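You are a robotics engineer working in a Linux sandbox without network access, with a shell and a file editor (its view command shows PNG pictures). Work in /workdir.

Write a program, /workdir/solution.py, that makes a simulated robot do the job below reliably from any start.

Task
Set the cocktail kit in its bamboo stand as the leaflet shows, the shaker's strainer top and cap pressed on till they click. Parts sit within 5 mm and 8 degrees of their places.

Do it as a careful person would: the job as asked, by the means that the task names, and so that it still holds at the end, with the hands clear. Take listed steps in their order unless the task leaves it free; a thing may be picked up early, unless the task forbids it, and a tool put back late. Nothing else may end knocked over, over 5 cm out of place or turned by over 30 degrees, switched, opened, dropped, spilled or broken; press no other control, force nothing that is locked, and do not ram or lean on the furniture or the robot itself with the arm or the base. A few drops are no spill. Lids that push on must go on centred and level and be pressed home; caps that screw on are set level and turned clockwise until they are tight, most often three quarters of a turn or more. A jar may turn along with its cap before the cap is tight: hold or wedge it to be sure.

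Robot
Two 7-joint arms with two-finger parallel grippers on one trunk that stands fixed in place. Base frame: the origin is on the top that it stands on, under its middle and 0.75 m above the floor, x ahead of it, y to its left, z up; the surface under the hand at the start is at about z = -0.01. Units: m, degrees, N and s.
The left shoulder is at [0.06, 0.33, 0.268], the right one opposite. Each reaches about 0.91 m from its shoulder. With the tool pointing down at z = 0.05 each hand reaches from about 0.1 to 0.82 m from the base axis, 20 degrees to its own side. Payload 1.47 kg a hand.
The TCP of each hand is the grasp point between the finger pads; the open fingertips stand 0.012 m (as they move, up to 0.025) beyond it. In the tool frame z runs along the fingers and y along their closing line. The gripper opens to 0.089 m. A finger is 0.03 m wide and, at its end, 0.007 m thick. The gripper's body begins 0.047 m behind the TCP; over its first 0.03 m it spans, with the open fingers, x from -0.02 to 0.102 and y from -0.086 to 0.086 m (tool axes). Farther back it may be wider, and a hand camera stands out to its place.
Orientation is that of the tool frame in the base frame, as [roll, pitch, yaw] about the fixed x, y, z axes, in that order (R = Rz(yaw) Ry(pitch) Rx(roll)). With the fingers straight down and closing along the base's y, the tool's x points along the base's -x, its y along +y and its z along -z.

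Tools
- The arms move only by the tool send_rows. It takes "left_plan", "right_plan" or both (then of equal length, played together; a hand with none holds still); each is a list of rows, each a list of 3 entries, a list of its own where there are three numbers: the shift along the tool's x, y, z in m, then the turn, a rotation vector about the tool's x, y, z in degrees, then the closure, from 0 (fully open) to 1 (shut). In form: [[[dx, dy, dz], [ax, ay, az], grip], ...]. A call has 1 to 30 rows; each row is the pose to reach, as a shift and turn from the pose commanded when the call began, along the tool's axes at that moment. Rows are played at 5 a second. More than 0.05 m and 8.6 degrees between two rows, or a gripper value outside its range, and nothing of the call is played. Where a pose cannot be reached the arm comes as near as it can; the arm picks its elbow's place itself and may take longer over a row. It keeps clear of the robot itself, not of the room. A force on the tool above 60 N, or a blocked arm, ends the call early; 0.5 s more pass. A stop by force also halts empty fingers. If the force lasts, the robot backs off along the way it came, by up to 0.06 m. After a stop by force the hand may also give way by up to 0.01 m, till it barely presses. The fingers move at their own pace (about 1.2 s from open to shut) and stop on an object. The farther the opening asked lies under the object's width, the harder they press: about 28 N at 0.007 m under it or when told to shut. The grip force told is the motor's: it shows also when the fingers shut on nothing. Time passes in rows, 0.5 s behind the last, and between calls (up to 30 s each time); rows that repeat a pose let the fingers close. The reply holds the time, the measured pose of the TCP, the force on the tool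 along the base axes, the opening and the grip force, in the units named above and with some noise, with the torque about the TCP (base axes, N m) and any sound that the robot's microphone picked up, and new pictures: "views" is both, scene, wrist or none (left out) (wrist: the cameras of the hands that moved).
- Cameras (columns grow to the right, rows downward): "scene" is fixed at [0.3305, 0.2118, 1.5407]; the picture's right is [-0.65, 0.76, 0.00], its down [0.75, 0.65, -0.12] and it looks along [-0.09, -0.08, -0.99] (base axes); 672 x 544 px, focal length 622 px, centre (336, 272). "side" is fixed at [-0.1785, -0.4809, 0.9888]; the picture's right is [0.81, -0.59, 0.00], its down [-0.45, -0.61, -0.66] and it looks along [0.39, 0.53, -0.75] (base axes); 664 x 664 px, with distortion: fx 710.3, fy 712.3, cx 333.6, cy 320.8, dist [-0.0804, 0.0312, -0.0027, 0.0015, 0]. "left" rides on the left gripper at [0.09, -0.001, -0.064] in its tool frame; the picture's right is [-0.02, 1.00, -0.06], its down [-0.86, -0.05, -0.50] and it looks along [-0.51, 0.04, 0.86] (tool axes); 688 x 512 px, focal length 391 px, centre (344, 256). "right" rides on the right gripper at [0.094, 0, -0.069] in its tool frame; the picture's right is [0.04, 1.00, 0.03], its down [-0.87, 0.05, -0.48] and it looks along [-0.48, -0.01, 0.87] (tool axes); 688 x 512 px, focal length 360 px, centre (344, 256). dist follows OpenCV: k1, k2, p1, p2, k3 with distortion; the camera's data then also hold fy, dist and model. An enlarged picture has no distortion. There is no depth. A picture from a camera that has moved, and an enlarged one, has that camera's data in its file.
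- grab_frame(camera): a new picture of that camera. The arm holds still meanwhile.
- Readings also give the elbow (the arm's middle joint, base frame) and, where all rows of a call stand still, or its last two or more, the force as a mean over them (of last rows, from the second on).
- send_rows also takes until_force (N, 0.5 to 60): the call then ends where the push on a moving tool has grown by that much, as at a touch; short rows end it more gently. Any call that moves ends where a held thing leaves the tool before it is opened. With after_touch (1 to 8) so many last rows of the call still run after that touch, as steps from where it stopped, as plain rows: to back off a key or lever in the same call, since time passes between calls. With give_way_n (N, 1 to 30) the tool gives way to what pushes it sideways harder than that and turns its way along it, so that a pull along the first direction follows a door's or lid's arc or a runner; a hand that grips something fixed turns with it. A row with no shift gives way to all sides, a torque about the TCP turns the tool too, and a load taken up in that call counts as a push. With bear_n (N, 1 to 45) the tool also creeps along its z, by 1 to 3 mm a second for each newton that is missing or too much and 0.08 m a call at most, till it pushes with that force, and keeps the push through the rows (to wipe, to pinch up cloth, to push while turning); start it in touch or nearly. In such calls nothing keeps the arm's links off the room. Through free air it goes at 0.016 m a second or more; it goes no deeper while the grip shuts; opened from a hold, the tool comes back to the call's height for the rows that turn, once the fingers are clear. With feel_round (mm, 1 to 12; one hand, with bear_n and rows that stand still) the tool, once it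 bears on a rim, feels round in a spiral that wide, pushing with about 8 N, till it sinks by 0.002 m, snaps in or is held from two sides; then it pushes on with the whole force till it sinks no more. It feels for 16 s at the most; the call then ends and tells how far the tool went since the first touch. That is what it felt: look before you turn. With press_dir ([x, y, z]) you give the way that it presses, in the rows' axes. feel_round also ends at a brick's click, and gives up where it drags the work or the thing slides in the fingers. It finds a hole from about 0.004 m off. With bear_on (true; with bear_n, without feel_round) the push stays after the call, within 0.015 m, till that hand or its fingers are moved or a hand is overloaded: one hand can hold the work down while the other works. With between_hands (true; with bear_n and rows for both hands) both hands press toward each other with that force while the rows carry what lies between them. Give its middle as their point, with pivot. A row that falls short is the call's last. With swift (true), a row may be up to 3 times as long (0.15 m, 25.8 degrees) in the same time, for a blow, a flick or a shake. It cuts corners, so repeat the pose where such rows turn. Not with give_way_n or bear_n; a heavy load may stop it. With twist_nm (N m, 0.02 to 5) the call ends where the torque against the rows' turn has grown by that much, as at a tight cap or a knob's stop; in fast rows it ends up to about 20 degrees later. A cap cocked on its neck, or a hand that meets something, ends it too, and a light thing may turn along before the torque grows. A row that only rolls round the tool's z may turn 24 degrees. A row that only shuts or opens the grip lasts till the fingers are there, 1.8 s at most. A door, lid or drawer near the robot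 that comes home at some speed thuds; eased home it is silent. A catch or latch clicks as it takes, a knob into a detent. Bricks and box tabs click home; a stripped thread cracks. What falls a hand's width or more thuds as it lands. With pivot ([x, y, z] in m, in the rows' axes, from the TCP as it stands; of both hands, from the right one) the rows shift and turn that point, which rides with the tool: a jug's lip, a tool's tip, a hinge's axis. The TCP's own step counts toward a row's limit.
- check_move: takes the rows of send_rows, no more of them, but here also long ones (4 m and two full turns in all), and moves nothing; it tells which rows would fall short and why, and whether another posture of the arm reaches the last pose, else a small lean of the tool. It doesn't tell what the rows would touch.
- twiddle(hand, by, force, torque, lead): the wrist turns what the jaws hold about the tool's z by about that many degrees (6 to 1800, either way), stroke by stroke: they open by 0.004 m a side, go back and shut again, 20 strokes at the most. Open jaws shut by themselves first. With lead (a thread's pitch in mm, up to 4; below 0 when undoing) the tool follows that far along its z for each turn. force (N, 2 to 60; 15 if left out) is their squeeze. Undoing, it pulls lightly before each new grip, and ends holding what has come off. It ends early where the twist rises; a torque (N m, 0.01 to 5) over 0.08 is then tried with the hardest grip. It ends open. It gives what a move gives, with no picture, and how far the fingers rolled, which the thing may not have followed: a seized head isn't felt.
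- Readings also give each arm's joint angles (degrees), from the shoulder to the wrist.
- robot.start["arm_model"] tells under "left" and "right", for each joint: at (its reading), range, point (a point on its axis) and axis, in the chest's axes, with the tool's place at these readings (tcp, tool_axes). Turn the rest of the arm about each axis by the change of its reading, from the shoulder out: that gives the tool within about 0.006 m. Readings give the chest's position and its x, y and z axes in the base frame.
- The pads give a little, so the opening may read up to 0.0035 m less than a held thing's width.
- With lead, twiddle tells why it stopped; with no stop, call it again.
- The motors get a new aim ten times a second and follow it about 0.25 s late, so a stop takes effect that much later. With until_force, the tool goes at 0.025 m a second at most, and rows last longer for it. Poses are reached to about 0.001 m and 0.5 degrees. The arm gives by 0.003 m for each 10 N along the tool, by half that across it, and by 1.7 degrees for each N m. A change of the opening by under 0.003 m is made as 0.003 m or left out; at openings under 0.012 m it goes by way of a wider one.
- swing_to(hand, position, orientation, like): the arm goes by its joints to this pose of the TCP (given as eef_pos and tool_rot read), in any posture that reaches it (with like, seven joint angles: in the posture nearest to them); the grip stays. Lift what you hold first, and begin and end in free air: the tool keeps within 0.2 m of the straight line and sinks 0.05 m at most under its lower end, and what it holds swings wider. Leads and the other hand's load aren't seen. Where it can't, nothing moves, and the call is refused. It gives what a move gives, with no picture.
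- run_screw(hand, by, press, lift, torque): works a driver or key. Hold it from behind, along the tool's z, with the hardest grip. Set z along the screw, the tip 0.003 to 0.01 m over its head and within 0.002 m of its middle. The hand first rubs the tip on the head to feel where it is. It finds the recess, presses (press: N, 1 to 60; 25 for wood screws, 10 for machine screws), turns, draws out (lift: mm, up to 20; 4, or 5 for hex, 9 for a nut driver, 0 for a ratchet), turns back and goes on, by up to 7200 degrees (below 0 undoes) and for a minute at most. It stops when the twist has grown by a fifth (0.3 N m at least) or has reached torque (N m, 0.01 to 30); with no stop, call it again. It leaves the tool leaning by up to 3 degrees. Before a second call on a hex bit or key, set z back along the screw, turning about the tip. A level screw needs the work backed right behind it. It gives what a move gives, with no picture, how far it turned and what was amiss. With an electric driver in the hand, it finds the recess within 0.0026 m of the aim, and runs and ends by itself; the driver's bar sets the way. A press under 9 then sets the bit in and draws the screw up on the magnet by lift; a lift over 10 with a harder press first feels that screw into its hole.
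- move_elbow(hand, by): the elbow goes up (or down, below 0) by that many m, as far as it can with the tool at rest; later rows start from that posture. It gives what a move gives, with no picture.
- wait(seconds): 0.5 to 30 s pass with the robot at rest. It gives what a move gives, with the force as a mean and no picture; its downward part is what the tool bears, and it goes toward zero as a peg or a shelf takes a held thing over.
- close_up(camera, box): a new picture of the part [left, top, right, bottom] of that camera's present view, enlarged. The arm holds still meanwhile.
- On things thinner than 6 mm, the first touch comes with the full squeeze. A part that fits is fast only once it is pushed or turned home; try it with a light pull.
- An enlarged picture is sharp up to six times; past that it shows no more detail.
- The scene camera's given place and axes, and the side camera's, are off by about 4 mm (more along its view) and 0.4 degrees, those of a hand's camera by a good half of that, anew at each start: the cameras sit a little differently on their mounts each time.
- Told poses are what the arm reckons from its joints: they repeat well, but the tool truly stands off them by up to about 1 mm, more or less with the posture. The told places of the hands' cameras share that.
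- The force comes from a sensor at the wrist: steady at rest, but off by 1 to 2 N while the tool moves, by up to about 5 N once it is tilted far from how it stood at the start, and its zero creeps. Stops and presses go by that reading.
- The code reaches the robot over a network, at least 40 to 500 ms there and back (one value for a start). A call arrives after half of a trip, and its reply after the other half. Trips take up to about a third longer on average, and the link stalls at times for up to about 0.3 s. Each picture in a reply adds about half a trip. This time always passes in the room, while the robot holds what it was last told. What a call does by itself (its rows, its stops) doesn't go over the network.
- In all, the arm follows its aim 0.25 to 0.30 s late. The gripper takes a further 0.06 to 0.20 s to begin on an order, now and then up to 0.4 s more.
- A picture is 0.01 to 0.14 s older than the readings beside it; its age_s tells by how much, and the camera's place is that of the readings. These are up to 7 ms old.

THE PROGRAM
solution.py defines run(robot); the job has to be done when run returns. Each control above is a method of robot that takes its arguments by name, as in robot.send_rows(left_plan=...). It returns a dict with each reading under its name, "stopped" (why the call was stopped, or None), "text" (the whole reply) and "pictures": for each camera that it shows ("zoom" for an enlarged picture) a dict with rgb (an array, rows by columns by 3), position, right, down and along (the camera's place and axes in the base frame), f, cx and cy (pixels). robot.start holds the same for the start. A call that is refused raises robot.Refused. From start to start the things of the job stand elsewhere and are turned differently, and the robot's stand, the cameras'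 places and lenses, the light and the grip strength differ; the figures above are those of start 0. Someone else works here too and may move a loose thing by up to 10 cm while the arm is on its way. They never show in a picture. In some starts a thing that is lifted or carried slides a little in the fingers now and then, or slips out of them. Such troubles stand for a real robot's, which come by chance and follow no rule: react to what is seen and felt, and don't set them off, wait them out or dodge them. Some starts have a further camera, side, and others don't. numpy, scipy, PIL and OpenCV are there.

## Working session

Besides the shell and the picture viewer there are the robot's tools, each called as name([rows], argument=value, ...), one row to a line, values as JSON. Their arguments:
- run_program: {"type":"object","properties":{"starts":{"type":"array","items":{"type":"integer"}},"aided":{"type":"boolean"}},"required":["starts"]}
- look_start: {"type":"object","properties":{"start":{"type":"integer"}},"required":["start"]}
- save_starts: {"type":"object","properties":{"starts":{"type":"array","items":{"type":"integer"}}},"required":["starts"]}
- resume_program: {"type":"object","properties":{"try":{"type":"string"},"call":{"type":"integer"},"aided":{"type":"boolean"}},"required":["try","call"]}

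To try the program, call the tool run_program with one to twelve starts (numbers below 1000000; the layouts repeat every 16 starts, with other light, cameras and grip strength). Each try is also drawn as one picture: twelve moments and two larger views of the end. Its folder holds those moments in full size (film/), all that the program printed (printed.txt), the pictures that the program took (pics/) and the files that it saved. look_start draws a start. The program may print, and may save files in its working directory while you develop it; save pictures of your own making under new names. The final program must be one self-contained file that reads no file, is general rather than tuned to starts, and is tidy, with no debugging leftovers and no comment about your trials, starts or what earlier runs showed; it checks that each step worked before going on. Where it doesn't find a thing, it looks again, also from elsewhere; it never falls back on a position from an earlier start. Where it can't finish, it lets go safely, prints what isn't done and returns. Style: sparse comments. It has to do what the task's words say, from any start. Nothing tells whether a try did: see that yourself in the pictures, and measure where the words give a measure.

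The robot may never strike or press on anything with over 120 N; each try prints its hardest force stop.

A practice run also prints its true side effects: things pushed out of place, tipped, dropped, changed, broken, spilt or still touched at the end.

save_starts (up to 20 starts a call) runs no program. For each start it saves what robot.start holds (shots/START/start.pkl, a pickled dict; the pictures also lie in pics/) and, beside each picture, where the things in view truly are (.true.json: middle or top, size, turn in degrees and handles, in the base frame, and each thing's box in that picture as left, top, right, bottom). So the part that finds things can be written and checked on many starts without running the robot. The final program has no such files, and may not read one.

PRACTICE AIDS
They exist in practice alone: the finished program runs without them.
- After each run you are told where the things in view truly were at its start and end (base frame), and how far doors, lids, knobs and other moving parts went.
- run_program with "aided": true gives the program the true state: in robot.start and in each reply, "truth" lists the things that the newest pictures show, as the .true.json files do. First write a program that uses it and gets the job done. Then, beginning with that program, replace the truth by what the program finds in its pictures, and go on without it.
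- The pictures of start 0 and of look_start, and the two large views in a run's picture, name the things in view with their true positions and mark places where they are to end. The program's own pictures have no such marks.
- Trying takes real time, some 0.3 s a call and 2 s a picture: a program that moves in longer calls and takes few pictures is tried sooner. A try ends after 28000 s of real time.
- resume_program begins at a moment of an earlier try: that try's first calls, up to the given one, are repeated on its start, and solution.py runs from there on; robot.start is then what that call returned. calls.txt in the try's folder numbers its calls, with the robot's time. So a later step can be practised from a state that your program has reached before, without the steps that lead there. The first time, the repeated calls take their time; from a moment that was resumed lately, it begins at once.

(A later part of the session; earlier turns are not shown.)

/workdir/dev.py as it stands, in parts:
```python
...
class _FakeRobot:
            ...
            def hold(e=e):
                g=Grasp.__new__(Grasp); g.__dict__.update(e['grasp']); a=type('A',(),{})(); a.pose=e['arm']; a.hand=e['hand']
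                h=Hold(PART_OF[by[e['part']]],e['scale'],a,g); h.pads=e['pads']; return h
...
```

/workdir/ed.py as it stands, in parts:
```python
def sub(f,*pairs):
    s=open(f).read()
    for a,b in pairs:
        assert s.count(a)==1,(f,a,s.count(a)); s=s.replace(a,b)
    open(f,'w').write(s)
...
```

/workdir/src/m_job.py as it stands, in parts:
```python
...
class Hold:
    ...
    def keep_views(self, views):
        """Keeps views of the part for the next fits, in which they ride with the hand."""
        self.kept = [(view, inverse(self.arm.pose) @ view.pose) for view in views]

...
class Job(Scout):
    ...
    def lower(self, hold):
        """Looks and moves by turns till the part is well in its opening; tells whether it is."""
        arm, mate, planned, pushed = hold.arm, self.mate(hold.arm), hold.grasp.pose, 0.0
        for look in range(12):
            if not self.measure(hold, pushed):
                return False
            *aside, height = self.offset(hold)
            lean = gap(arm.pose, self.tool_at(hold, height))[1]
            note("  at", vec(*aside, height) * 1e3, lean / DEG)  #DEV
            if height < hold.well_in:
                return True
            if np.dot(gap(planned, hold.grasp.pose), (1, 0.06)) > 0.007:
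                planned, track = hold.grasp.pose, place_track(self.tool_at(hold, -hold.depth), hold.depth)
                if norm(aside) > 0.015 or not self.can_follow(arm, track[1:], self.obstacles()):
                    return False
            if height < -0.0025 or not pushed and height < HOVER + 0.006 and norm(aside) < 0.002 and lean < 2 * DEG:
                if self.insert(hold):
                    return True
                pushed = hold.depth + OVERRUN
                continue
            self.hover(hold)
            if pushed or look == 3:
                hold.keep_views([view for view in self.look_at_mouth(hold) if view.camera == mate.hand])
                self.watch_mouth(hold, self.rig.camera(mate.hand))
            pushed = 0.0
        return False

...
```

```bash
cd /workdir; cat build.py; wc -l src/*
```

```text
#!/usr/bin/env python3
"""build.py [dev|final] [extra files...]: concatenates src into solution.py"""
import sys,glob,re
mode=sys.argv[1] if len(sys.argv)>1 else 'dev'
text=''.join(open(f).read() for f in sorted(glob.glob('/workdir/src/*.py')))
if mode=='final':
    text=''.join(l for l in text.splitlines(True) if '#DEV' not in l)
else:
    text+='\n\n'+open('/workdir/exp/devhooks.py').read()
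    for f in sys.argv[2:]: text+='\n\n'+open(f).read()
open('/workdir/solution.py','w').write(text)
compile(text,'solution.py','exec'); print(len(text.splitlines()),'lines')
   125 src/a_base.py
    70 src/b_kin.py
   307 src/c_body.py
   109 src/d_view.py
   241 src/e_shapes.py
   185 src/f_fit.py
   124 src/g_rig.py
   296 src/h_plan.py
   107 src/i_find.py
   139 src/j_work.py
   212 src/k_scout.py
   475 src/m_job.py
  2390 total
```

```bash
cd /workdir && python3 - <<'E'
from ed import sub
sub('src/m_job.py',("""            if pushed or look == 3:
                hold.keep_views(""","""            if pushed or look == 3:
                arm.aim = arm.pose
                hold.keep_views("""))
E
cat src/a_base.py src/b_kin.py src/c_body.py
```

```text
"""Sets a cocktail kit in its bamboo stand with a two-armed robot."""
import contextlib
import functools
import itertools
import math
import re

import cv2
import numpy as np
from scipy import ndimage
from scipy.optimize import least_squares
from scipy.spatial.transform import Rotation

DEG = math.pi / 180
MM = 1e-3
EX, EY, EZ = np.eye(3)
CROSS = np.array([EX, EY, -EX, -EY])
HANDS = ("left", "right")


class Failed(Exception):
    """A step did not work out."""


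class Refusal(Failed):
    """The robot refused a call."""


class Blocked(Failed):
    """An arm found no way."""


class Missing(Failed):
    """A part is nowhere to be seen."""


class Shifted(Failed):
    """The stand is not where it was."""


# ---------------------------------------------------------------- geometry

def vec(*values):
    return np.array(values, float)


def unit(v):
    v = np.asarray(v, float)
    return v / np.maximum(np.linalg.norm(v, axis=-1, keepdims=True), 1e-12)


def norm(v):
    return float(np.linalg.norm(v))


def wrap(angle):
    return (angle + math.pi) % (2 * math.pi) - math.pi


def turn(rotvec):
    return cv2.Rodrigues(np.array(rotvec, float))[0]


def turn_of(matrix):
    return Rotation.from_matrix(matrix).as_rotvec()


def pose(position=(0, 0, 0), rotation=np.eye(3)):
    result = np.eye(4)
    result[:3, :3] = rotation
    result[:3, 3] = position
    return result


def frame(position, z, x):
    """The pose with this z axis whose x axis is as near to x as it can be."""
    z = unit(z)
    y = unit(np.cross(z, x))
    return pose(position, np.column_stack([np.cross(y, z), y, z]))


def upright(position, yaw=0.0):
    return pose(position, turn(EZ * yaw))


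def inverse(T):
    return pose(-T[:3, :3].T @ T[:3, 3], T[:3, :3].T)


def shifted(T, offset):
    return pose(T[:3, 3] + offset, T[:3, :3])


def apply(T, points):
    return np.asarray(points, float) @ T[:3, :3].T + T[:3, 3]


def heading(angle):
    return vec(math.cos(angle), math.sin(angle), 0)


def azimuth(v):
    return math.atan2(v[1], v[0])


def between(a, b):
    return math.acos(np.clip(unit(a) @ unit(b), -1, 1))


def gap(A, B):
    """Distance and angle between two poses."""
    return norm(A[:3, 3] - B[:3, 3]), norm(turn_of(A[:3, :3].T @ B[:3, :3]))


def line(A, B, step, step_angle):
    """Poses from A (left out) to B."""
    distance, angle = gap(A, B)
    count = max(1, math.ceil(max(distance / step, angle / step_angle)))
    rotvec = turn_of(A[:3, :3].T @ B[:3, :3])
    return [pose(A[:3, 3] + t * (B[:3, 3] - A[:3, 3]), A[:3, :3] @ turn(rotvec * t))
            for t in np.arange(1, count + 1) / count]


def other(hand):
    return HANDS[hand == HANDS[0]]


# -------------------------------------------------------------- kinematics

class Chain:
    """One arm's kinematics, for many postures at once."""

    def __init__(self, start, hand):
        model = start["arm_model"][hand]
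        chest = pose(start["chest position"], np.array(start["chest axes"]).T)
        self.at = np.radians(model["at"])
        self.low, self.high = np.radians(model["range"]).T
        self.points = apply(chest, model["point"])
        self.axes = unit(np.array(model["axis"]) @ chest[:3, :3].T)
        self.tool = read_pose(start, hand)
        self.skew = np.array([np.cross(np.eye(3), axis) for axis in self.axes])
        self.skew2 = self.skew @ self.skew

    def links(self, q):
        """How each link has moved since the model's posture: (n, 7, 4, 4)."""
        angle = (np.atleast_2d(q) - self.at)[:, :, None, None]
        moves = np.zeros(angle.shape[:2] + (4, 4))
        rotation = np.eye(3) + np.sin(angle) * self.skew + (1 - np.cos(angle)) * self.skew2
        moves[..., :3, :3] = rotation
        moves[..., :3, 3] = self.points - (rotation @ self.points[:, :, None])[..., 0]
        moves[..., 3, 3] = 1
        for j in range(1, 7):
            moves[:, j] = moves[:, j - 1] @ moves[:, j]
        return moves

    def forward(self, q):
        return self.links(q)[:, 6] @ self.tool

    def jacobian(self, q):
        moves = self.links(q)
        tool = moves[:, 6] @ self.tool
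        axes = (moves[..., :3, :3] @ self.axes[:, :, None])[..., 0]
        points = (moves[..., :3, :3] @ self.points[:, :, None])[..., 0] + moves[..., :3, 3]
        columns = np.concatenate([np.cross(axes, tool[:, None, :3, 3] - points), 0.3 * axes], 2)
        return tool, columns.transpose(0, 2, 1)

    def solve(self, goals, seeds, rounds=30, margin=2 * DEG):
        """Postures near the seeds that reach the goals, and which of them do."""
        q = np.array(np.atleast_2d(seeds), float)
        goals = np.broadcast_to(goals, (len(q), 4, 4))
        done = np.zeros(len(q), bool)
        live = np.arange(len(q))
        for _ in range(rounds):
            tool, jacobian = self.jacobian(q[live])
            rest = goals[live, :3, :3] @ tool[:, :3, :3].transpose(0, 2, 1)
            sine = 0.5 * (rest[:, [2, 0, 1], [1, 2, 0]] - rest[:, [1, 2, 0], [2, 0, 1]])
            angle = np.arctan2(np.linalg.norm(sine, axis=1), 0.5 * (np.trace(rest, axis1=1, axis2=2) - 1))
            error = np.hstack([goals[live, :3, 3] - tool[:, :3, 3], 0.3 * unit(sine) * angle[:, None]])
            size = np.linalg.norm(error, axis=1)
            busy = size > 2e-4
            done[live[~busy]] = True
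            live, jacobian, error, size = live[busy], jacobian[busy], error[busy], size[busy]
            if not len(live):
                break
            across = jacobian.transpose(0, 2, 1)
            damping = (2e-5 + 0.03 * size ** 2)[:, None, None] * np.eye(6)
            step = (across @ np.linalg.solve(jacobian @ across + damping, error[..., None]))[..., 0]
            step /= np.maximum(1, np.abs(step).max(1, keepdims=True) / 0.6)
            q[live] = np.clip(q[live] + step, self.low + margin, self.high - margin)
        return q, done


def read_pose(reply, hand):
    rotation = Rotation.from_euler("xyz", reply[hand + "_tool_rot"], degrees=True)
    return pose(reply[hand + "_eef_pos"], rotation.as_matrix())


# -------------------------------------------------------- collision shapes

def beads(a, b, radius, spacing=1.0):
    """Balls (x, y, z, radius) that fill a capsule."""
    count = math.ceil(norm(np.subtract(b, a)) / (radius * spacing)) + 1
    return np.column_stack([np.linspace(a, b, count), np.full(count, radius)])


# Link, ends and radius of the right arm's capsules, with all joints at zero.
LIMBS = (
    (0, (0, 0, 0.04), (0, 0, 0.268), 0.05),
    (1, (0, 0.03, 0.268), (0, 0.068, 0.268), 0.055),
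    (1, (0, 0.068, 0.31), (0, 0.062, 0.38), 0.054),
    (1, (0, 0.025, 0.41), (0, 0, 0.45), 0.054),
    (2, (0, 0, 0.49), (0.0525, 0, 0.561), 0.052),
    (3, (0.0525, -0.058, 0.561), (-0.005, -0.055, 0.655), 0.052),
    (3, (-0.025, -0.01, 0.675), (-0.025, 0, 0.76), 0.048),
    (4, (-0.025, -0.03, 0.79), (-0.025, -0.055, 0.85), 0.037),
    (4, (-0.025, -0.05, 0.9), (-0.025, -0.05, 0.9), 0.043),
    (5, (-0.025, 0, 0.9036), (-0.101, 0, 0.88), 0.05),
    (5, (-0.101, 0, 0.92), (-0.101, 0, 0.99), 0.042),
)
MAST = np.vstack([
    beads((0, 0, 0.1), (-0.15, 0, 0.7), 0.03),
    beads((0, 0, 0.015), (0, 0, 0.045), 0.052),
    beads((-0.08, 0, 0.095), (0.04, 0, 0.095), 0.032),
    beads((-0.12, -0.03, 0.8), (-0.12, 0.03, 0.8), 0.075),
])
PALM = np.vstack([
    beads((0.005, -0.022, -0.069), (0.005, 0.022, -0.069), 0.028),
    beads((0.003, -0.02, -0.098), (0.003, 0.02, -0.098), 0.034),
    beads((0, -0.012, -0.13), (0, 0.012, -0.13), 0.039),
    beads((-0.042, 0, -0.108), (-0.042, 0, -0.088), 0.02),
    beads((0.045, 0, -0.112), (0.075, 0, -0.089), 0.012),
])
OPEN = 0.0888
NO_BALLS = np.zeros((0, 4))


def fingertip(width):
    """How far the fingertips stand beyond the TCP at this opening."""
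    return math.sqrt(0.055 ** 2 - (width / 2 - 0.0089) ** 2) - 0.030


def fingers(width):
    y, z = width / 2, fingertip(width)
    finger = np.vstack([
        beads((-0.0115, y + 0.0037, z - 0.004), (0.0115, y + 0.0037, z - 0.004), 0.004, 2),
        beads((-0.0105, y + 0.005, z - 0.013), (0.0105, y + 0.005, z - 0.013), 0.0053, 2),
        beads((-0.0095, y + 0.006, z - 0.023), (0.0095, y + 0.006, z - 0.023), 0.0062, 2),
        beads((-0.008, y + 0.0075, z - 0.034), (0.008, y + 0.0075, z - 0.034), 0.008, 2),
        [(0, y + 0.014, z - 0.046, 0.014), (0, y + 0.027, z - 0.06, 0.014),
         (0, y / 2 + 0.045, z / 2 - 0.078, 0.015)],
    ])
    return np.vstack([finger, finger * (1, -1, 1, 1)])


def place_balls(T, balls):
    """The balls moved by one pose or by a stack of poses."""
    centres = balls[:, :3] @ np.swapaxes(T[..., :3, :3], -1, -2) + T[..., None, :3, 3]
    return np.concatenate([centres, np.broadcast_to(balls[:, 3:], centres.shape[:-1] + (1,))], -1)


def ball_gap(a, b):
    """Least distance between two sets of balls, for each posture."""
    square = ((a[..., :3] ** 2).sum(-1)[..., :, None] + (b[..., :3] ** 2).sum(-1)[..., None, :]
              - 2 * a[..., :3] @ np.swapaxes(b[..., :3], -1, -2))
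    return (np.sqrt(np.maximum(square, 0)) - a[..., :, None, 3] - b[..., None, :, 3]).min((-1, -2))


def box(low, high):
    return pose((np.add(low, high)) / 2), np.subtract(high, low) / 2, 0.0


def drum(radius, bottom, top):
    return pose((0, 0, (bottom + top) / 2)), vec(0, 0, (top - bottom) / 2), radius


def place_solids(T, solids, scale=1.0):
    return [(T @ pose(P[:3, 3] * scale, P[:3, :3]), half * scale, radius * scale)
            for P, half, radius in solids]


class Room:
    """The table top with boxes and cylinders on it."""

    def __init__(self, floor, solids):
        self.floor = floor
        self.solids = [(inverse(P), half, radius) for P, half, radius in solids]

    def solid_distance(self, points, reach=0.13):
        flat = points.reshape(-1, 3)
        least = np.full(len(flat), reach)
        for back, half, radius in self.solids:
            out = np.abs(flat @ back[:3, :3].T + back[:3, 3]) - half
            near = np.flatnonzero((out[:, 0] < reach + radius) & (out[:, 1] < reach + radius) & (out[:, 2] < reach))
            out = out[near]
            side = np.hypot(*np.maximum(out[:, :2], 0).T) + np.minimum(out[:, :2].max(1), 0) - radius
            distance = (np.hypot(np.maximum(side, 0), np.maximum(out[:, 2], 0))
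                        + np.minimum(np.maximum(side, out[:, 2]), 0))
            least[near] = np.minimum(least[near], distance)
        return least.reshape(points.shape[:-1])

    def shows(self, eye, points):
        way = points[:, None] + (eye - points)[:, None] * np.geomspace(0.012, 0.95, 36)[:, None]
        return self.solid_distance(way, 0.01).min(1) > 0

    def clearance(self, balls):
        distance = np.minimum(self.solid_distance(balls[..., :3]), balls[..., 2] - self.floor)
        return (distance - balls[..., 3]).min(-1)


class Arm(Chain):
    """An arm with its shape, its camera and its present state."""

    def __init__(self, start, hand):
        super().__init__(start, hand)
        self.hand = hand
        self.base = self.points[0] * (1, 1, 0)
        self.mount = inverse(self.tool) @ camera_pose(start["pictures"][hand])
        mirror = (1, -1 if hand == "left" else 1, 1)
        zero = self.links(np.zeros(7))[0]
        groups = [(link, place_balls(inverse(zero[link]) @ pose(self.base), beads(a, b, r) * (*mirror, 1)))
                  for link, a, b, r in LIMBS]
        self.limbs = np.vstack([balls for _, balls in groups])
        self.link_of = np.concatenate([[link] * len(balls) for link, balls in groups])
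        self.column = self.limbs[self.link_of == 0]
        self.palm = np.vstack([PALM, (*apply(self.mount, (0, 0, -0.013)), 0.02)])
        self.q, self.pose, self.aim = self.at, self.tool, self.tool
        self.width = self.opening = OPEN
        self.force = np.zeros(3)
        self.load = NO_BALLS

    def hand_balls(self, widths=None):
        return np.vstack([self.palm] + [fingers(w) for w in widths or [self.width]])

    def shape(self, q, widths=None):
        """Balls of the links and of the hand, and the tool's pose, for each posture."""
        moves = self.links(q)
        own = moves[:, self.link_of]
        centres = (own[..., :3, :3] @ self.limbs[:, :3, None])[..., 0] + own[..., :3, 3]
        limbs = np.concatenate([centres, np.broadcast_to(self.limbs[:, 3:], centres.shape[:2] + (1,))], 2)
        tool = moves[:, 6] @ self.tool
        return limbs, place_balls(tool, self.hand_balls(widths)), tool

    def balls(self, q=None):
        limbs, hand, _ = self.shape(self.q if q is None else q)
        return np.concatenate([limbs, hand], 1).reshape(-1, 4)

    def bulk(self, q=None, load=None):
        """Balls of the arm and its load, over all the postures."""
        carried = place_balls(self.forward(self.q if q is None else q), self.load if load is None else load)
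        return np.vstack([self.balls(q), carried.reshape(-1, 4)])

    def gaps(self, q, room, others, widths=None, load=None):
        """Clearances for each posture: hand to room, load to room, links to room, all to the robot."""
        limbs, hand, tool = self.shape(q, widths)
        load = self.load if load is None else load
        carried = place_balls(tool, load)
        link = self.link_of
        far = np.concatenate([hand, carried], 1)
        moving = np.concatenate([limbs[:, link > 0], far], 1)
        robot = np.minimum.reduce([
            ball_gap(moving, np.vstack([MAST, others])),
            ball_gap(far, limbs[:, link < 4]),
            ball_gap(hand[:, len(self.palm) - 1:len(self.palm)], limbs[:, link == 4]),
            ball_gap(limbs[:, link > 3], limbs[:, link < 2]),
        ])
        return np.column_stack([
            room.clearance(hand), room.clearance(carried) if len(load) else np.ones(len(tool)),
            room.clearance(limbs[:, link > 0]), robot])

    def slack(self, q):
        """How far each posture is from the nearest joint stop."""
        return np.minimum(q - self.low, self.high - q).min(-1)


# ------------------------------------------------------------------- paths

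JOINT_WEIGHT = vec(1.0, 1.0, 0.8, 0.8, 0.5, 0.5, 0.3)
JOINT_SLACK = 13 * DEG
TRAVEL_GAPS = vec(0.03, 0.03, 0.035, 0.03)
WORK_GAPS = vec(0.001, -1.0, 0.018, 0.014)
RANDOM = np.random.default_rng(0)


def joint_distance(a, b):
    return np.linalg.norm((a - b) * JOINT_WEIGHT, axis=-1)


def seed_postures(arm, goals):
    """One random posture for each goal, most of them elbow-up and facing it."""
    count = len(goals)
    wrist = goals[:, :3, 3] - 0.25 * goals[:, :3, 2] - arm.base
    q = RANDOM.uniform(vec(-70, -50, -70, 50, -120, 10, -160), vec(70, 50, 70, 140, 120, 130, 160), (count, 7)) * DEG
    q[:, 0] += np.arctan2(wrist[:, 1], wrist[:, 0]) * arm.axes[0, 2]
    flipped = RANDOM.uniform(size=count) < 0.2
    q[flipped, 4:6] = wrap(q[flipped, 4:6] * (1, -1) + (math.pi, 0))
    return np.clip(q, arm.low + JOINT_SLACK, arm.high - JOINT_SLACK)


def follow(arm, tracks, room, others, widths=None, load=None, tries=6, start=None, entry=TRAVEL_GAPS):
    """Postures that carry the tool along tracks of equally many poses.

    Gives (cost, track number, postures), the best first.
    """
    tracks = np.asarray(tracks)
    if start is None:
        index = np.repeat(np.arange(len(tracks)), tries)
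        seeds = seed_postures(arm, tracks[index, 0])
        seeds[::tries] = arm.q
        q, ok = arm.solve(tracks[index, 0], seeds, 40, JOINT_SLACK + 8 * DEG)
    else:
        index = np.arange(len(tracks))
        q, ok = arm.solve(tracks[:, 0], np.tile(start, (len(tracks), 1)))
    slack = JOINT_SLACK if start is None else JOINT_SLACK / 2
    index, path = index[ok], q[ok, None]
    for k in range(1, tracks.shape[1]):
        if not len(index):
            return []
        q, ok = arm.solve(tracks[index, k], path[:, -1], 10)
        ok &= (arm.slack(q) > slack) & (np.abs(q - path[:, -1]).max(1) < 28 * DEG)
        index, path = index[ok], np.concatenate([path, q[:, None]], 1)[ok]
    cost = np.zeros(len(index))
    for k in reversed(range(tracks.shape[1])):
        if not len(index):
            return []
        q = path[:, k]
        gaps = np.vstack([arm.gaps(q[i:i + 64], room, others, widths, load) for i in range(0, len(q), 64)])
        agility = np.linalg.svd(arm.jacobian(q)[1], compute_uv=False)[:, -1]
        strain = (np.maximum(0.05 - gaps[:, 2:], 0).sum(1) * 50 + np.maximum(0.034 - gaps[:, 3], 0) * 250
                  + np.maximum(0.1 - agility, 0) * 30 + np.maximum(30 * DEG - arm.slack(q), 0) * 3
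                  + np.maximum(np.abs(q[:, 1]) - 65 * DEG, 0) + 1.2 * (q[:, 5] < 0))
        ok = (gaps > (entry if k == 0 and start is None else WORK_GAPS)).all(1) & (agility > 0.03)
        index, path, cost = index[ok], path[ok], np.maximum(cost, strain)[ok]
    cost += 0.35 * joint_distance(path[:, 0], arm.q)
    return [(cost[i], index[i], path[i]) for i in np.argsort(cost)]


def find_path(arm, goal, room, others, detour=False):
    """Postures to swing through on the way to the goal, or None."""
    ends = np.array([arm.q, goal])
    at_ends = np.minimum(arm.gaps(ends, room, others) - 0.004, TRAVEL_GAPS)

    def clear(q):
        ease = 0.06 * joint_distance(q[:, None], ends)[:, :, None]
        need = np.minimum((at_ends + ease).min(1), TRAVEL_GAPS)
        return (arm.gaps(q, room, others) > need).all(1)

    def advance(a, b):
        steps = np.linspace(a, b, math.ceil(joint_distance(a, b) / 0.05) + 2)[1:]
        reached = a
        for i in range(0, len(steps), 10):
            ok = clear(steps[i:i + 10])
            if not ok.all():
                return steps[i + ok.argmin() - 2] if i + ok.argmin() > 1 else a
            reached = steps[i:i + 10][-1]
        return reached

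    def joined(a, b):
        return np.allclose(advance(a, b), b)

    def branch(tree, i):
        return [] if i is None else branch(tree, tree[i][1]) + [tree[i][0]]

    def grow(tree, target):
        i = int(joint_distance(np.array([q for q, _ in tree]), target).argmin())
        tree.append((advance(tree[i][0], target), i))
        return tree[-1][0]

    if not detour and joined(*ends):
        return [goal]
    low, high = arm.low + JOINT_SLACK, arm.high - JOINT_SLACK
    share = RANDOM.uniform(0, 1, (300, 1))
    spread = RANDOM.normal(size=(300, 7)) * RANDOM.uniform(0.1, 0.7, (300, 1))
    vias = np.clip(ends[0] + share * (ends[1] - ends[0]) + spread, low, high)
    vias = vias[clear(vias)]
    lengths = joint_distance(vias[:, None], ends).sum(1) + detour * RANDOM.uniform(0, 5, len(vias))
    if len(arm.load):
        lengths += 6 * np.maximum(arm.forward(vias)[:, 2, 3] - 0.28, 0)
    for via in vias[np.argsort(lengths)][:80]:
        if joined(ends[0], via) and joined(goal, via):
            return [via, goal]
    trees = [[(ends[0], None)], [(ends[1], None)]]
    for k in range(700):
        target = np.clip(ends[RANDOM.integers(2)] + RANDOM.normal(size=7) * RANDOM.uniform(0.2, 1.4), low, high)
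        tip = grow(trees[k % 2], target)
        if np.allclose(grow(trees[1 - k % 2], tip), tip):
            nodes = branch(trees[0], -1) + branch(trees[1], -1)[::-1]
            path, i = [], 0
            while i < len(nodes) - 1:
                i = next(j for j in range(len(nodes) - 1, i, -1) if j == i + 1 or joined(nodes[i], nodes[j]))
                path.append(nodes[i])
            return path
    return None


def short_swings(arm, a, b):
    """Splits a swing till the tool keeps near the straight line in each piece."""
    way = arm.forward(np.linspace(a, b, 13))[:, :3, 3]
    bulge = np.linalg.norm(way - np.linspace(way[0], way[-1], 13), axis=1).max()
    if bulge < 0.13 and way[:, 2].min() > min(way[0, 2], way[-1, 2]) - 0.03 and np.abs(b - a).max() < 170 * DEG:
        return [b]
    middle = (a + b) / 2
    return short_swings(arm, a, middle) + short_swings(arm, middle, b)
```

```bash
cd /workdir && cat src/g_rig.py src/j_work.py src/k_scout.py
```

```text
# --------------------------------------------------------------- the robot

def lost_touch(reply):
    return "left the tool" in (reply["stopped"] or "")


class Rig:
    """The robot's controls, in poses of the base frame."""

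    def __init__(self, robot):
        self.robot = robot
        self.arms = {hand: Arm(robot.start, hand) for hand in HANDS}
        self.lenses = dict(robot.start["pictures"])
        self.fixed = [camera for camera in self.lenses if camera not in HANDS]
        self.fixes = {camera: np.eye(4) for camera in self.lenses}
        self.snapped = False

    def call(self, control, **arguments):
        try:
            reply = getattr(self.robot, control)(**arguments)
        except self.robot.Refused as refusal:
            raise Refusal(f"{control} was refused: {refusal}") from None
        self.snapped |= bool(re.search(r"heard:.*(snap|click)", reply["text"]))
        for hand, arm in self.arms.items():
            if hand + "_eef_pos" in reply:
                arm.pose = read_pose(reply, hand)
                arm.q = np.radians(reply[hand + "_joint angles"])
                arm.width = reply[hand + "_width"]
                arm.force = vec(*reply[hand + "_ft_force"])
                if gap(arm.aim, arm.pose)[0] > 0.006 + 0.001 * norm(arm.force):
                    arm.aim = arm.pose
        for arm in self.arms.values():
            if len(arm.load) and arm.width < arm.opening + 0.0012:
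                arm.aim, arm.load = arm.pose, NO_BALLS
                raise Failed("it slipped out of the fingers")
        return reply

    def rows(self, arm, poses, **options):
        """Plays the poses as rows; gives the last reply."""
        closure = float(np.clip(1 - arm.opening / OPEN, 0, 1))
        for i in range(0, len(poses), 30):
            steps = [inverse(arm.aim) @ T for T in poses[i:i + 30]]
            plan = [[step[:3, 3].tolist(), (turn_of(step[:3, :3]) / DEG).tolist(), closure] for step in steps]
            reply = self.call("send_rows", **{arm.hand + "_plan": plan}, **options)
            if lost_touch(reply):
                arm.aim = arm.pose
                return self.glide(arm, poses[-1], step=0.01, **options)
            if reply["stopped"]:
                passed = [T for a, b in zip([arm.aim] + poses[i:], poses[i:i + 30]) for T in line(a, b, 2e-4, 0.002)]
                arm.aim = min(passed, key=lambda T: np.dot(gap(T, arm.pose), (1, 0.05)))
                if gap(arm.aim, arm.pose)[0] > 0.004:
                    arm.aim = arm.pose
                break
            arm.aim = poses[i:i + 30][-1]
        return reply

    def glide(self, arm, *goals, step=0.025, **options):
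        poses, last = [], arm.aim
        for goal in goals:
            poses += line(last, goal, step, 7 * DEG)
            last = goal
        return self.rows(arm, poses, **options)

    def set_opening(self, arm, opening):
        arm.opening = min(opening, OPEN)
        return self.rows(arm, [arm.aim] * 2)

    def swing(self, arm, q):
        """Swings to a posture; tells whether the arm came near it."""
        goal = arm.forward(q)[0]
        if np.abs(arm.q - q).max() < 8 * DEG and sum(gap(arm.aim, goal)) < 0.002:
            return True
        angles = Rotation.from_matrix(goal[:3, :3]).as_euler("xyz", degrees=True)
        reply = self.call("swing_to", hand=arm.hand, position=goal[:3, 3].tolist(),
                          orientation=angles.tolist(), like=np.degrees(q).tolist())
        arm.aim = arm.pose if reply["stopped"] else goal
        if reply["stopped"] and not lost_touch(reply):
            raise Blocked(f"the {arm.hand} arm was {reply['stopped']}")
        return not reply["stopped"] and np.abs(arm.q - q).max() < 8 * DEG

    def wait(self, seconds):
        self.call("wait", seconds=seconds)

    def camera(self, name):
        """Where a camera now is, as it is told."""
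        if name in self.arms:
            return self.arms[name].pose @ self.arms[name].mount
        return camera_pose(self.lenses[name])

    def screens(self):
        return np.vstack([MAST] + [arm.balls() for arm in self.arms.values()])

    def look(self, name, points=None):
        """A new picture, enlarged round the points if any are given; None if they are out of sight."""
        window = None if points is None else self.window(name, points)
        if window is None and points is not None:
            return None
        height, width = self.lenses[name]["rgb"].shape[:2]
        if window is None or window[2] - window[0] > 0.88 * width or window[3] - window[1] > 0.88 * height:
            picture = self.call("grab_frame", camera=name)["pictures"][name]
        else:
            picture = self.call("close_up", camera=name, box=window)["pictures"]["zoom"]
        return View(name, picture, self.fixes[name], self.screens())

    def window(self, name, points):
        lens = self.lenses[name]
        size = vec(*lens["rgb"].shape[1::-1])
        local = apply(inverse(self.camera(name) @ self.fixes[name]), points)
        local = local[local[:, 2] > 0.02]
        if not len(local):
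            return None
        flat = local[:, :2] / local[:, 2:]
        if lens.get("dist") is not None:
            r2 = np.minimum((flat ** 2).sum(1, keepdims=True), 1)
            flat = flat * (1 + lens["dist"][0] * r2 + lens["dist"][1] * r2 ** 2)
        pixels = vec(lens["cx"], lens["cy"]) + lens["f"] * flat
        low, high = np.maximum(pixels.min(0), 0), np.minimum(pixels.max(0), size)
        if (high - low < 4).any():
            return None
        half = np.maximum(high - low, size / 6) / 2
        middle = np.clip((low + high) / 2, half, size - half)
        return [int(v) for v in (*(middle - half), *(middle + half))]


# ---------------------------------------------------- moving and looking

LOOK_GAPS = vec(0.04, 0.04, 0.04, 0.035)


def looking_at(arm, point, direction, distance, roll):
    """The tool pose that shows the point from this direction, above the fingers in the picture."""
    camera = frame(point + direction * distance, -direction, np.cross(EZ, direction))
    return camera @ pose(rotation=turn(EZ * roll) @ turn(EX * -8 * DEG)) @ inverse(arm.mount)


class Bench:
    """The robot among the things that it knows of."""

    def __init__(self, robot):
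        self.rig = Rig(robot)
        self.arms = self.rig.arms
        self.planner = Planner(self.arms)
        self.things = {}
        self.unexplored, self.surroundings = [], []
        self.floor = 0.0

    def mate(self, arm):
        return self.arms[other(arm.hand)]

    def room(self, *without, extra=()):
        things = [thing for shape, thing in self.things.items() if shape not in (TABLE, *without)]
        return Room(self.floor, [solid for thing in things for solid in thing.solids()] + list(extra))

    def obstacles(self, *without):
        return self.room(*without, extra=self.unexplored + self.surroundings)

    def steer(self, arm, *goals):
        """Moves a hand straight through the goals, as far as its joints allow."""
        q, poses = arm.q, []
        for T in (T for a, b in zip((arm.aim, *goals), goals) for T in line(a, b, 0.02, 7 * DEG)):
            (q,), (reached,) = arm.solve(T, q)
            if not reached or arm.slack(q) < min(JOINT_SLACK / 2, arm.slack(arm.q)):
                break
            poses.append(T)
        if poses:
            self.rig.rows(arm, poses)

    def travel(self, arm, goal):
        """Swings the arm to a posture round everything in the way."""
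        refusals = 0
        for _ in range(14):
            path = find_path(arm, goal, self.obstacles(), self.mate(arm).bulk(), detour=refusals > 1)
            if path is None:
                break
            stops = [q for a, b in zip([arm.q] + path, path) for q in short_swings(arm, a, b)]
            if refusals % 2:
                stops.insert(0, (arm.q + stops[0]) / 2)
            try:
                if all(self.rig.swing(arm, q) for q in stops) or np.allclose(arm.aim, arm.forward(goal)):
                    return
            except Refusal:
                note("refused")  #DEV
                refusals += 1
        raise Blocked(f"the {arm.hand} arm found no way")

    def park(self, arm):
        for posture in self.planner.parks[arm.hand]:
            try:
                return self.travel(arm, posture)
            except Blocked:
                continue

    def enter(self, way):
        """Takes an arm to the beginning of its way, with the other arm out of it."""
        arm, mate = way.arm, self.mate(way.arm)
        try:
            swept = arm.bulk(np.vstack([np.linspace(arm.q, way.postures[0], 8)[2:], way.postures[2::2]]))
            if ball_gap(mate.bulk()[len(mate.column):], swept) < (0.03 if len(arm.load) else 0.15):
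                self.travel(mate, way.park)
            self.travel(arm, way.postures[0])
        except Blocked:
            self.park(arm)
            self.travel(mate, way.park)
            self.travel(arm, way.postures[0])
        if np.abs(arm.q - way.postures[0]).max() > 8 * DEG and not self.can_follow(arm, way.track, way.room):
            raise Blocked(f"the {arm.hand} arm came in another posture")

    def can_follow(self, arm, track, room):
        return bool(follow(arm, [track], room, self.mate(arm).bulk(), start=arm.q))

    def watch(self, arm, points, prefer, avoid=NO_BALLS, distances=(0.24, 0.34), tilts=(35, 50, 65), without=()):
        """Takes a hand's camera to where it sees the points; prefer prices the direction that it looks from."""
        room, middle = self.obstacles(), points.mean(0)
        others = np.vstack([self.mate(arm).bulk(), avoid])
        screens, sight_room = np.vstack([MAST, avoid if len(avoid) else others]), self.room(*without)
        spots = []
        for bearing, tilt, distance in itertools.product(np.arange(16) * 22.5 * DEG, np.radians(tilts), distances):
            direction = math.cos(tilt) * EZ + math.sin(tilt) * heading(bearing)
            eye = middle + direction * distance
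            share = (sight_room.shows(eye, points) & ~screened(eye, points, screens)).mean()
            if share > 0.5:
                spots.append((prefer(direction) + 8 * (1 - share) + 4 * distance, direction, distance))
        spots.sort(key=lambda spot: spot[0])
        best = []
        for i in range(0, len(spots), 16):
            if best and spots[i][0] + 0.8 > best[0][0]:
                break
            options = [(cost, looking_at(arm, middle, direction, distance, roll))
                       for cost, direction, distance in spots[i:i + 16] for roll in np.arange(6) * 60 * DEG]
            ways = follow(arm, [[T] for _, T in options], room, others, tries=3, entry=LOOK_GAPS)
            best = sorted(best + [(cost + options[k][0], q[0]) for cost, k, q in ways], key=lambda way: way[0])
        for _, q in best[:12:4]:
            try:
                self.travel(arm, q)
                self.rig.wait(0.5)
                return True
            except Blocked:
                continue
        return False

    def look_at_stand(self, points, near, extra=()):
        """Views of the points; a camera with the stand in sight is corrected so that it shows it where it is."""
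        stand, room = self.things[STAND], self.room(STAND, extra=extra)
        ways = freedom(np.eye(3) * 1.2 * MM, np.eye(3) * 0.25 * DEG)
        patch = near * (1, 1, 0) + EZ * stand.point(EZ * STAND_TOP)[2] + 0.055 * CROSS
        corrected, plain, amiss = [], [], False
        for camera in (*HANDS, *self.rig.fixed):
            if len(corrected) < 2 and (view := self.rig.look(camera, np.vstack([points, patch]))):
                fit = Fit(stand, [view], ways, near, room=room)
                note("  anchor", view.camera, fit.score, fit.share, fit.steps)  #DEV
                if fit.score > 0.55:
                    view.pose = stand.pose @ inverse(fit.thing.pose) @ view.pose
                    view.ignore(stand)
                    corrected.append(view)
                elif fit.share:
                    amiss = True
                elif camera in HANDS:
                    plain.append(view)
        if amiss and not corrected:
            raise Shifted("the stand is not where it was")
        return corrected + plain


# ------------------------------------------------------ knowing the table

LOOSE = (TIN, TOP, JIGGER, STRAINER, OPENER, MUDDLER, SPOON, REST, CAP)
PART_OF = {part.shape: part for part in PARTS}
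DOUBT = 0.7 * MM


def is_seen(fit):
    return fit.trust > {REST: 0.36, TIN: 0.46, SPOON: 0.53}.get(fit.thing.shape, 0.5)


class Scout(Bench):
    """Finds the things on the table, and finds them again."""

    def survey(self):
        self.floor = -0.005
        self.unexplored = [box((0.25, -1, 0), (1.5, 1, 0.31)), box((-0.5, -1, 0), (0.25, 1, 0.12))]
        for arm in self.arms.values():
            self.steer(arm, backed(arm.aim, 0, max(0.44 - arm.aim[2, 3], 0)))
        for arm in self.arms.values():
            self.park(arm)
        views = [self.rig.look(camera) for camera in self.rig.lenses]
        for attempt in range(4):
            self.find_table(views)
            views += self.overview(0.06 * attempt)
            self.find_table(views)
            for shape, step in ((STAND, 0.007), (LEAFLET, 0.012)):
                traces = Traces(views, self.things[TABLE].corners(), step)
                self.things.pop(shape, None)
                self.adopt([fit for scale in (0.93, 1, 1.07)
                            for fit in search(traces, shape.resting(self.floor, scale)[0], self.things, 0.002)])
            if STAND in self.things and (LEAFLET in self.things or attempt):
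                break
        else:
            raise Failed("the stand was not found")
        self.unexplored = [box((-0.5, -1, 0), (1.5, 1, 0.115))]
        self.planner.settle(self.things[TABLE], self.obstacles())
        views += self.calibrate(views)
        self.find_loose(views, self.things[TABLE].corners())
        for shape in LOOSE:
            if shape not in self.things:
                self.find_loose(views + self.overview(0.08), self.things[TABLE].corners())
        self.unexplored = []

    def find_table(self, views):
        traces = Traces(views, np.array([(-0.6, -1.15), (1.25, 1.15)]), 0.02)
        for _, table in traces.guesses(TABLE.resting(self.floor, 1)[0]):
            if all(on_top_of(table, arm.base) for arm in self.arms.values()):
                note("table", table.middle, azimuth(table.pose[:3, 0]) / DEG)  #DEV
                self.things[TABLE] = table
                self.surroundings = place_solids(table.pose, SURROUNDINGS, MM)
                return
        raise Failed("the table was not found")

    def overview(self, scatter):
        """Pictures of the whole table."""
        spots = [(x, y, 0.02) for x in (-0.38, 0, 0.38) for y in (-0.13, 0.13)]
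        spots = self.things[TABLE].point(spots + RANDOM.uniform(-1, 1, (6, 3)) * (scatter, scatter, 0))
        spots = spots[np.argsort(spots[:, 1])]
        views = []
        for arm, own in zip(self.arms.values(), (spots[3:], spots[2::-1])):
            self.park(self.mate(arm))
            for spot in own:
                if self.watch(arm, spot + 0.08 * CROSS, lambda d: -8 * d[2], distances=(0.5,), tilts=(8, 20, 30, 45),
                              without=tuple(self.things)):
                    views.append(self.rig.look(arm.hand))
        self.park(self.arms["right"])
        return views + [self.rig.look(camera) for camera in self.rig.fixed if scatter]

    def look_round(self, points, frame_points, distances):
        """Pictures of some points from the fixed cameras and, by each hand, from two sides."""
        views, sides = [], []
        for arm in self.arms.values():
            self.park(self.mate(arm))
            for _ in range(2):
                if self.watch(arm, points, lambda d: sum(3 * d @ side for side in sides) + RANDOM.uniform(0, 0.3),
                              distances=distances, tilts=(20, 35)):
                    views.append(self.rig.look(arm.hand, frame_points))
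                    sides.append(unit(self.rig.camera(arm.hand)[:3, 3] - points.mean(0)) * (1, 1, 0))
        self.park(self.arms["right"])
        return list(filter(None, views + [self.rig.look(camera, frame_points) for camera in self.rig.fixed]))

    def calibrate(self, far_views):
        """Measures the stand and the cameras' errors against each other; gives the new views."""
        stand, views = self.things[STAND], []
        marks = stand.point([(x, y, 0.052) for x in (-0.12, 0, 0.12) for y in (-0.04, 0.04)])
        for _ in range(3):
            views += self.look_round(marks, stand.corners(0.015), (0.3, 0.38))
            stand = Fit(stand, best_views(views + far_views, stand, self.room(STAND)),
                        on_table(0.003, DEG, 0.004, scale=0.02), doubt=0.002).thing
            if result := calibrate(stand, views + far_views):
                self.things[STAND], self.floor = result[0], result[0].pose[2, 3]
                self.things[TABLE].pose[2, 3] = self.floor
                self.rig.fixes.update(result[1])
                for view in views + far_views:
                    view.pose = view.told @ self.rig.fixes[view.camera]
                return views
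        raise Failed("the stand could not be measured")

    def adopt(self, fits):
        best = best_fit(fits)
        note("found", [f"{fit.thing.shape.name} {fit.score:.2f}/{fit.trust:.2f}+{fit.bonus:.2f} {np.round(fit.thing.middle * 1e3)} {fit.thing.pose[2, 1:3].round(1)}" for fit in sorted(fits, key=lambda fit: -fit.trust - fit.bonus)[:2]])  #DEV
        if best and is_seen(best):
            self.things[best.thing.shape] = best.thing

    def find_loose(self, views, area, fallen=None):
        """Looks for each thing whose place is not known; the fallen one may lie at any angle."""
        traces = Traces(views, area, 0.003, [self.things[shape] for shape in (STAND, LEAFLET) if shape in self.things])
        for shape in LOOSE:
            if shape not in self.things:
                fits = self.fits_in_cradle(views) if shape is REST else self.fits_in_place(PART_OF[shape], views, DOUBT)
                for k, resting in enumerate(shape.resting(self.floor, self.things[STAND].scale)):
                    for fit in search(traces, resting, self.things, DOUBT):
                        fit.bonus = 0.04 * (k == 0)
                        fits.append(fit)
                self.adopt(fits + (self.fits_anyhow(shape, views, area) if shape is fallen else []))

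    def fits_anyhow(self, shape, views, area):
        """Fits of a part that leans on something, or lies on the stand or across the rest."""
        stand, room = self.things[STAND], self.room(REST)
        lines = [apply(T, BOX_EDGES * half) for T, half, _ in stand.solids() + self.things[TABLE].solids()]
        lines.append(stand.dashes(stand.middle + EZ))
        hiding = [thing for each, thing in self.things.items() if each not in (TABLE, STAND, REST)]
        traces = Traces(views, area, 0.004, hiding, lines)
        guesses = [guess for level in (0, 0.01, STAND_TOP * stand.scale)
                   for thing in shape.leaning(self.floor + level, stand.scale) for guess in traces.guesses(thing)[:4]]
        tried, fits = [], []
        for _, guess in sorted(guesses, key=lambda guess: -guess[0]):
            nearby = sum(norm(guess.middle - spot) < 0.03 for spot in tried)
            if len(tried) < 24 and nearby < 8 and has_room(guess, self.things, 0.4 * shape.length):
                tried.append(guess.middle)
                seeing = best_views(views, guess, room)
                for reach in (0.005, 0.002):
                    fit = Fit(guess, seeing, anyhow(guess, reach), room=room, doubt=DOUBT)
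                    guess = fit.thing
                if has_room(guess, self.things, 0.4 * shape.length) and on_top_of(self.things[TABLE], guess.middle):
                    fit.trust -= 0.04
                    fits.append(fit)
        return fits

    def fits_in_cradle(self, views):
        """Fits of the tool rest with the muddler in its cradle; the tools hide its ends."""
        fits = []
        if muddler := self.things.get(MUDDLER):
            along, room = heading(azimuth(muddler.pose[:3, 2])), self.room()
            under, ways = vec(*muddler.middle[:2], self.floor), freedom([along * 0.005, EZ * MM], [EZ * 2 * DEG])
            for sign, slide in itertools.product((1, -1), (-0.016, 0, 0.016)):
                T = upright(under + along * slide, azimuth(along) + sign * 90 * DEG)
                guess = Thing(REST, T @ pose(EX * CRADLE * muddler.scale), muddler.scale)
                fits.append(Fit(guess, best_views(views, guess, room), ways, muddler.middle, 8, room, DOUBT))
                fits[-1].bonus = 0.12
        return fits

    def fits_in_place(self, part, views, doubt=0.0):
        """Fits of a part in its opening, from home to barely in."""
        fits = []
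        if base := self.things.get(part.base):
            room, seated = self.room(part.shape), part.seated(base)
            ways = on_table(MM, 0 if part.shape.turned else 6 * DEG, 2.5 * MM, 1.5 * DEG)
            views, mouth = best_views(views, seated, room), part.above(base, 0)[:3, 3]
            for rise in np.arange(0, part.depth * base.scale, 0.007):
                fits.append(Fit(seated.at(shifted(seated.pose, EZ * rise)), views, ways, mouth, room=room, doubt=doubt))
                fits[-1].bonus = 0.04 * (rise == 0)
        return fits

    def sits(self, part):
        """Whether the part was last seen in its place."""
        if part.shape not in self.things or part.base not in self.things:
            return False
        thing, seated = self.things[part.shape], part.seated(self.things[part.base])
        return gap(thing.pose, seated.pose)[0] < 0.0045 and between(thing.pose[:3, 2], seated.pose[:3, 2]) < 6 * DEG

    def review(self, views):
        """Follows the stand if it was moved, and forgets the things that are no longer where they were."""
        stand, settled = self.things[STAND], [part.shape for part in PARTS if self.sits(part)]
        for shape in (STAND, *LOOSE):
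            if (thing := self.things.get(shape)) and shape not in settled:
                room = self.room(shape)
                fit = Fit(thing, best_views(views, thing, room), on_table(0.002, DEG), room=room, doubt=DOUBT)
                if fit.share > 0.5 and fit.score < (0.3 if shape is REST else 0.45):
                    note("lost", shape.name, fit.score)  #DEV
                    del self.things[shape]
                elif is_seen(fit) and gap(fit.thing.pose, thing.pose)[0] > 0.0015:
                    self.things[shape] = fit.thing
        if STAND not in self.things:
            traces = Traces(views, stand.corners(0.15), 0.005)
            self.adopt(search(traces, STAND.resting(self.floor, stand.scale)[0], {}, DOUBT))
        new = self.things.get(STAND, stand)
        self.things[STAND] = stand.at(upright((*new.pose[:2, 3], self.floor), azimuth(new.pose[:3, 0])))
        for shape in settled:
            self.things[shape].pose = self.things[STAND].pose @ inverse(stand.pose) @ self.things[shape].pose

    def look_again(self, near, fallen=None):
        """Brings what is known round a place up to date."""
        near = vec(*near[:2], self.floor)
        views = self.look_round(near + 0.07 * CROSS + 0.055 * EZ, near + 0.25 * CROSS, (0.38,))
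        self.review(views)
        self.find_loose(views, near + 0.3 * CROSS, fallen)
        keep("again", views, *(thing for shape, thing in self.things.items() if shape in LOOSE))  #DEV

    def refind(self, shape, near):
        for scatter in (0.03, 0.1):
            if shape not in self.things and near is not None:
                self.look_again(near, shape)
            if shape not in self.things:
                views = self.overview(scatter)
                self.review(views)
                self.find_loose(views, self.things[TABLE].corners(), shape)
        if shape not in self.things:
            raise Missing("it was not found")
```

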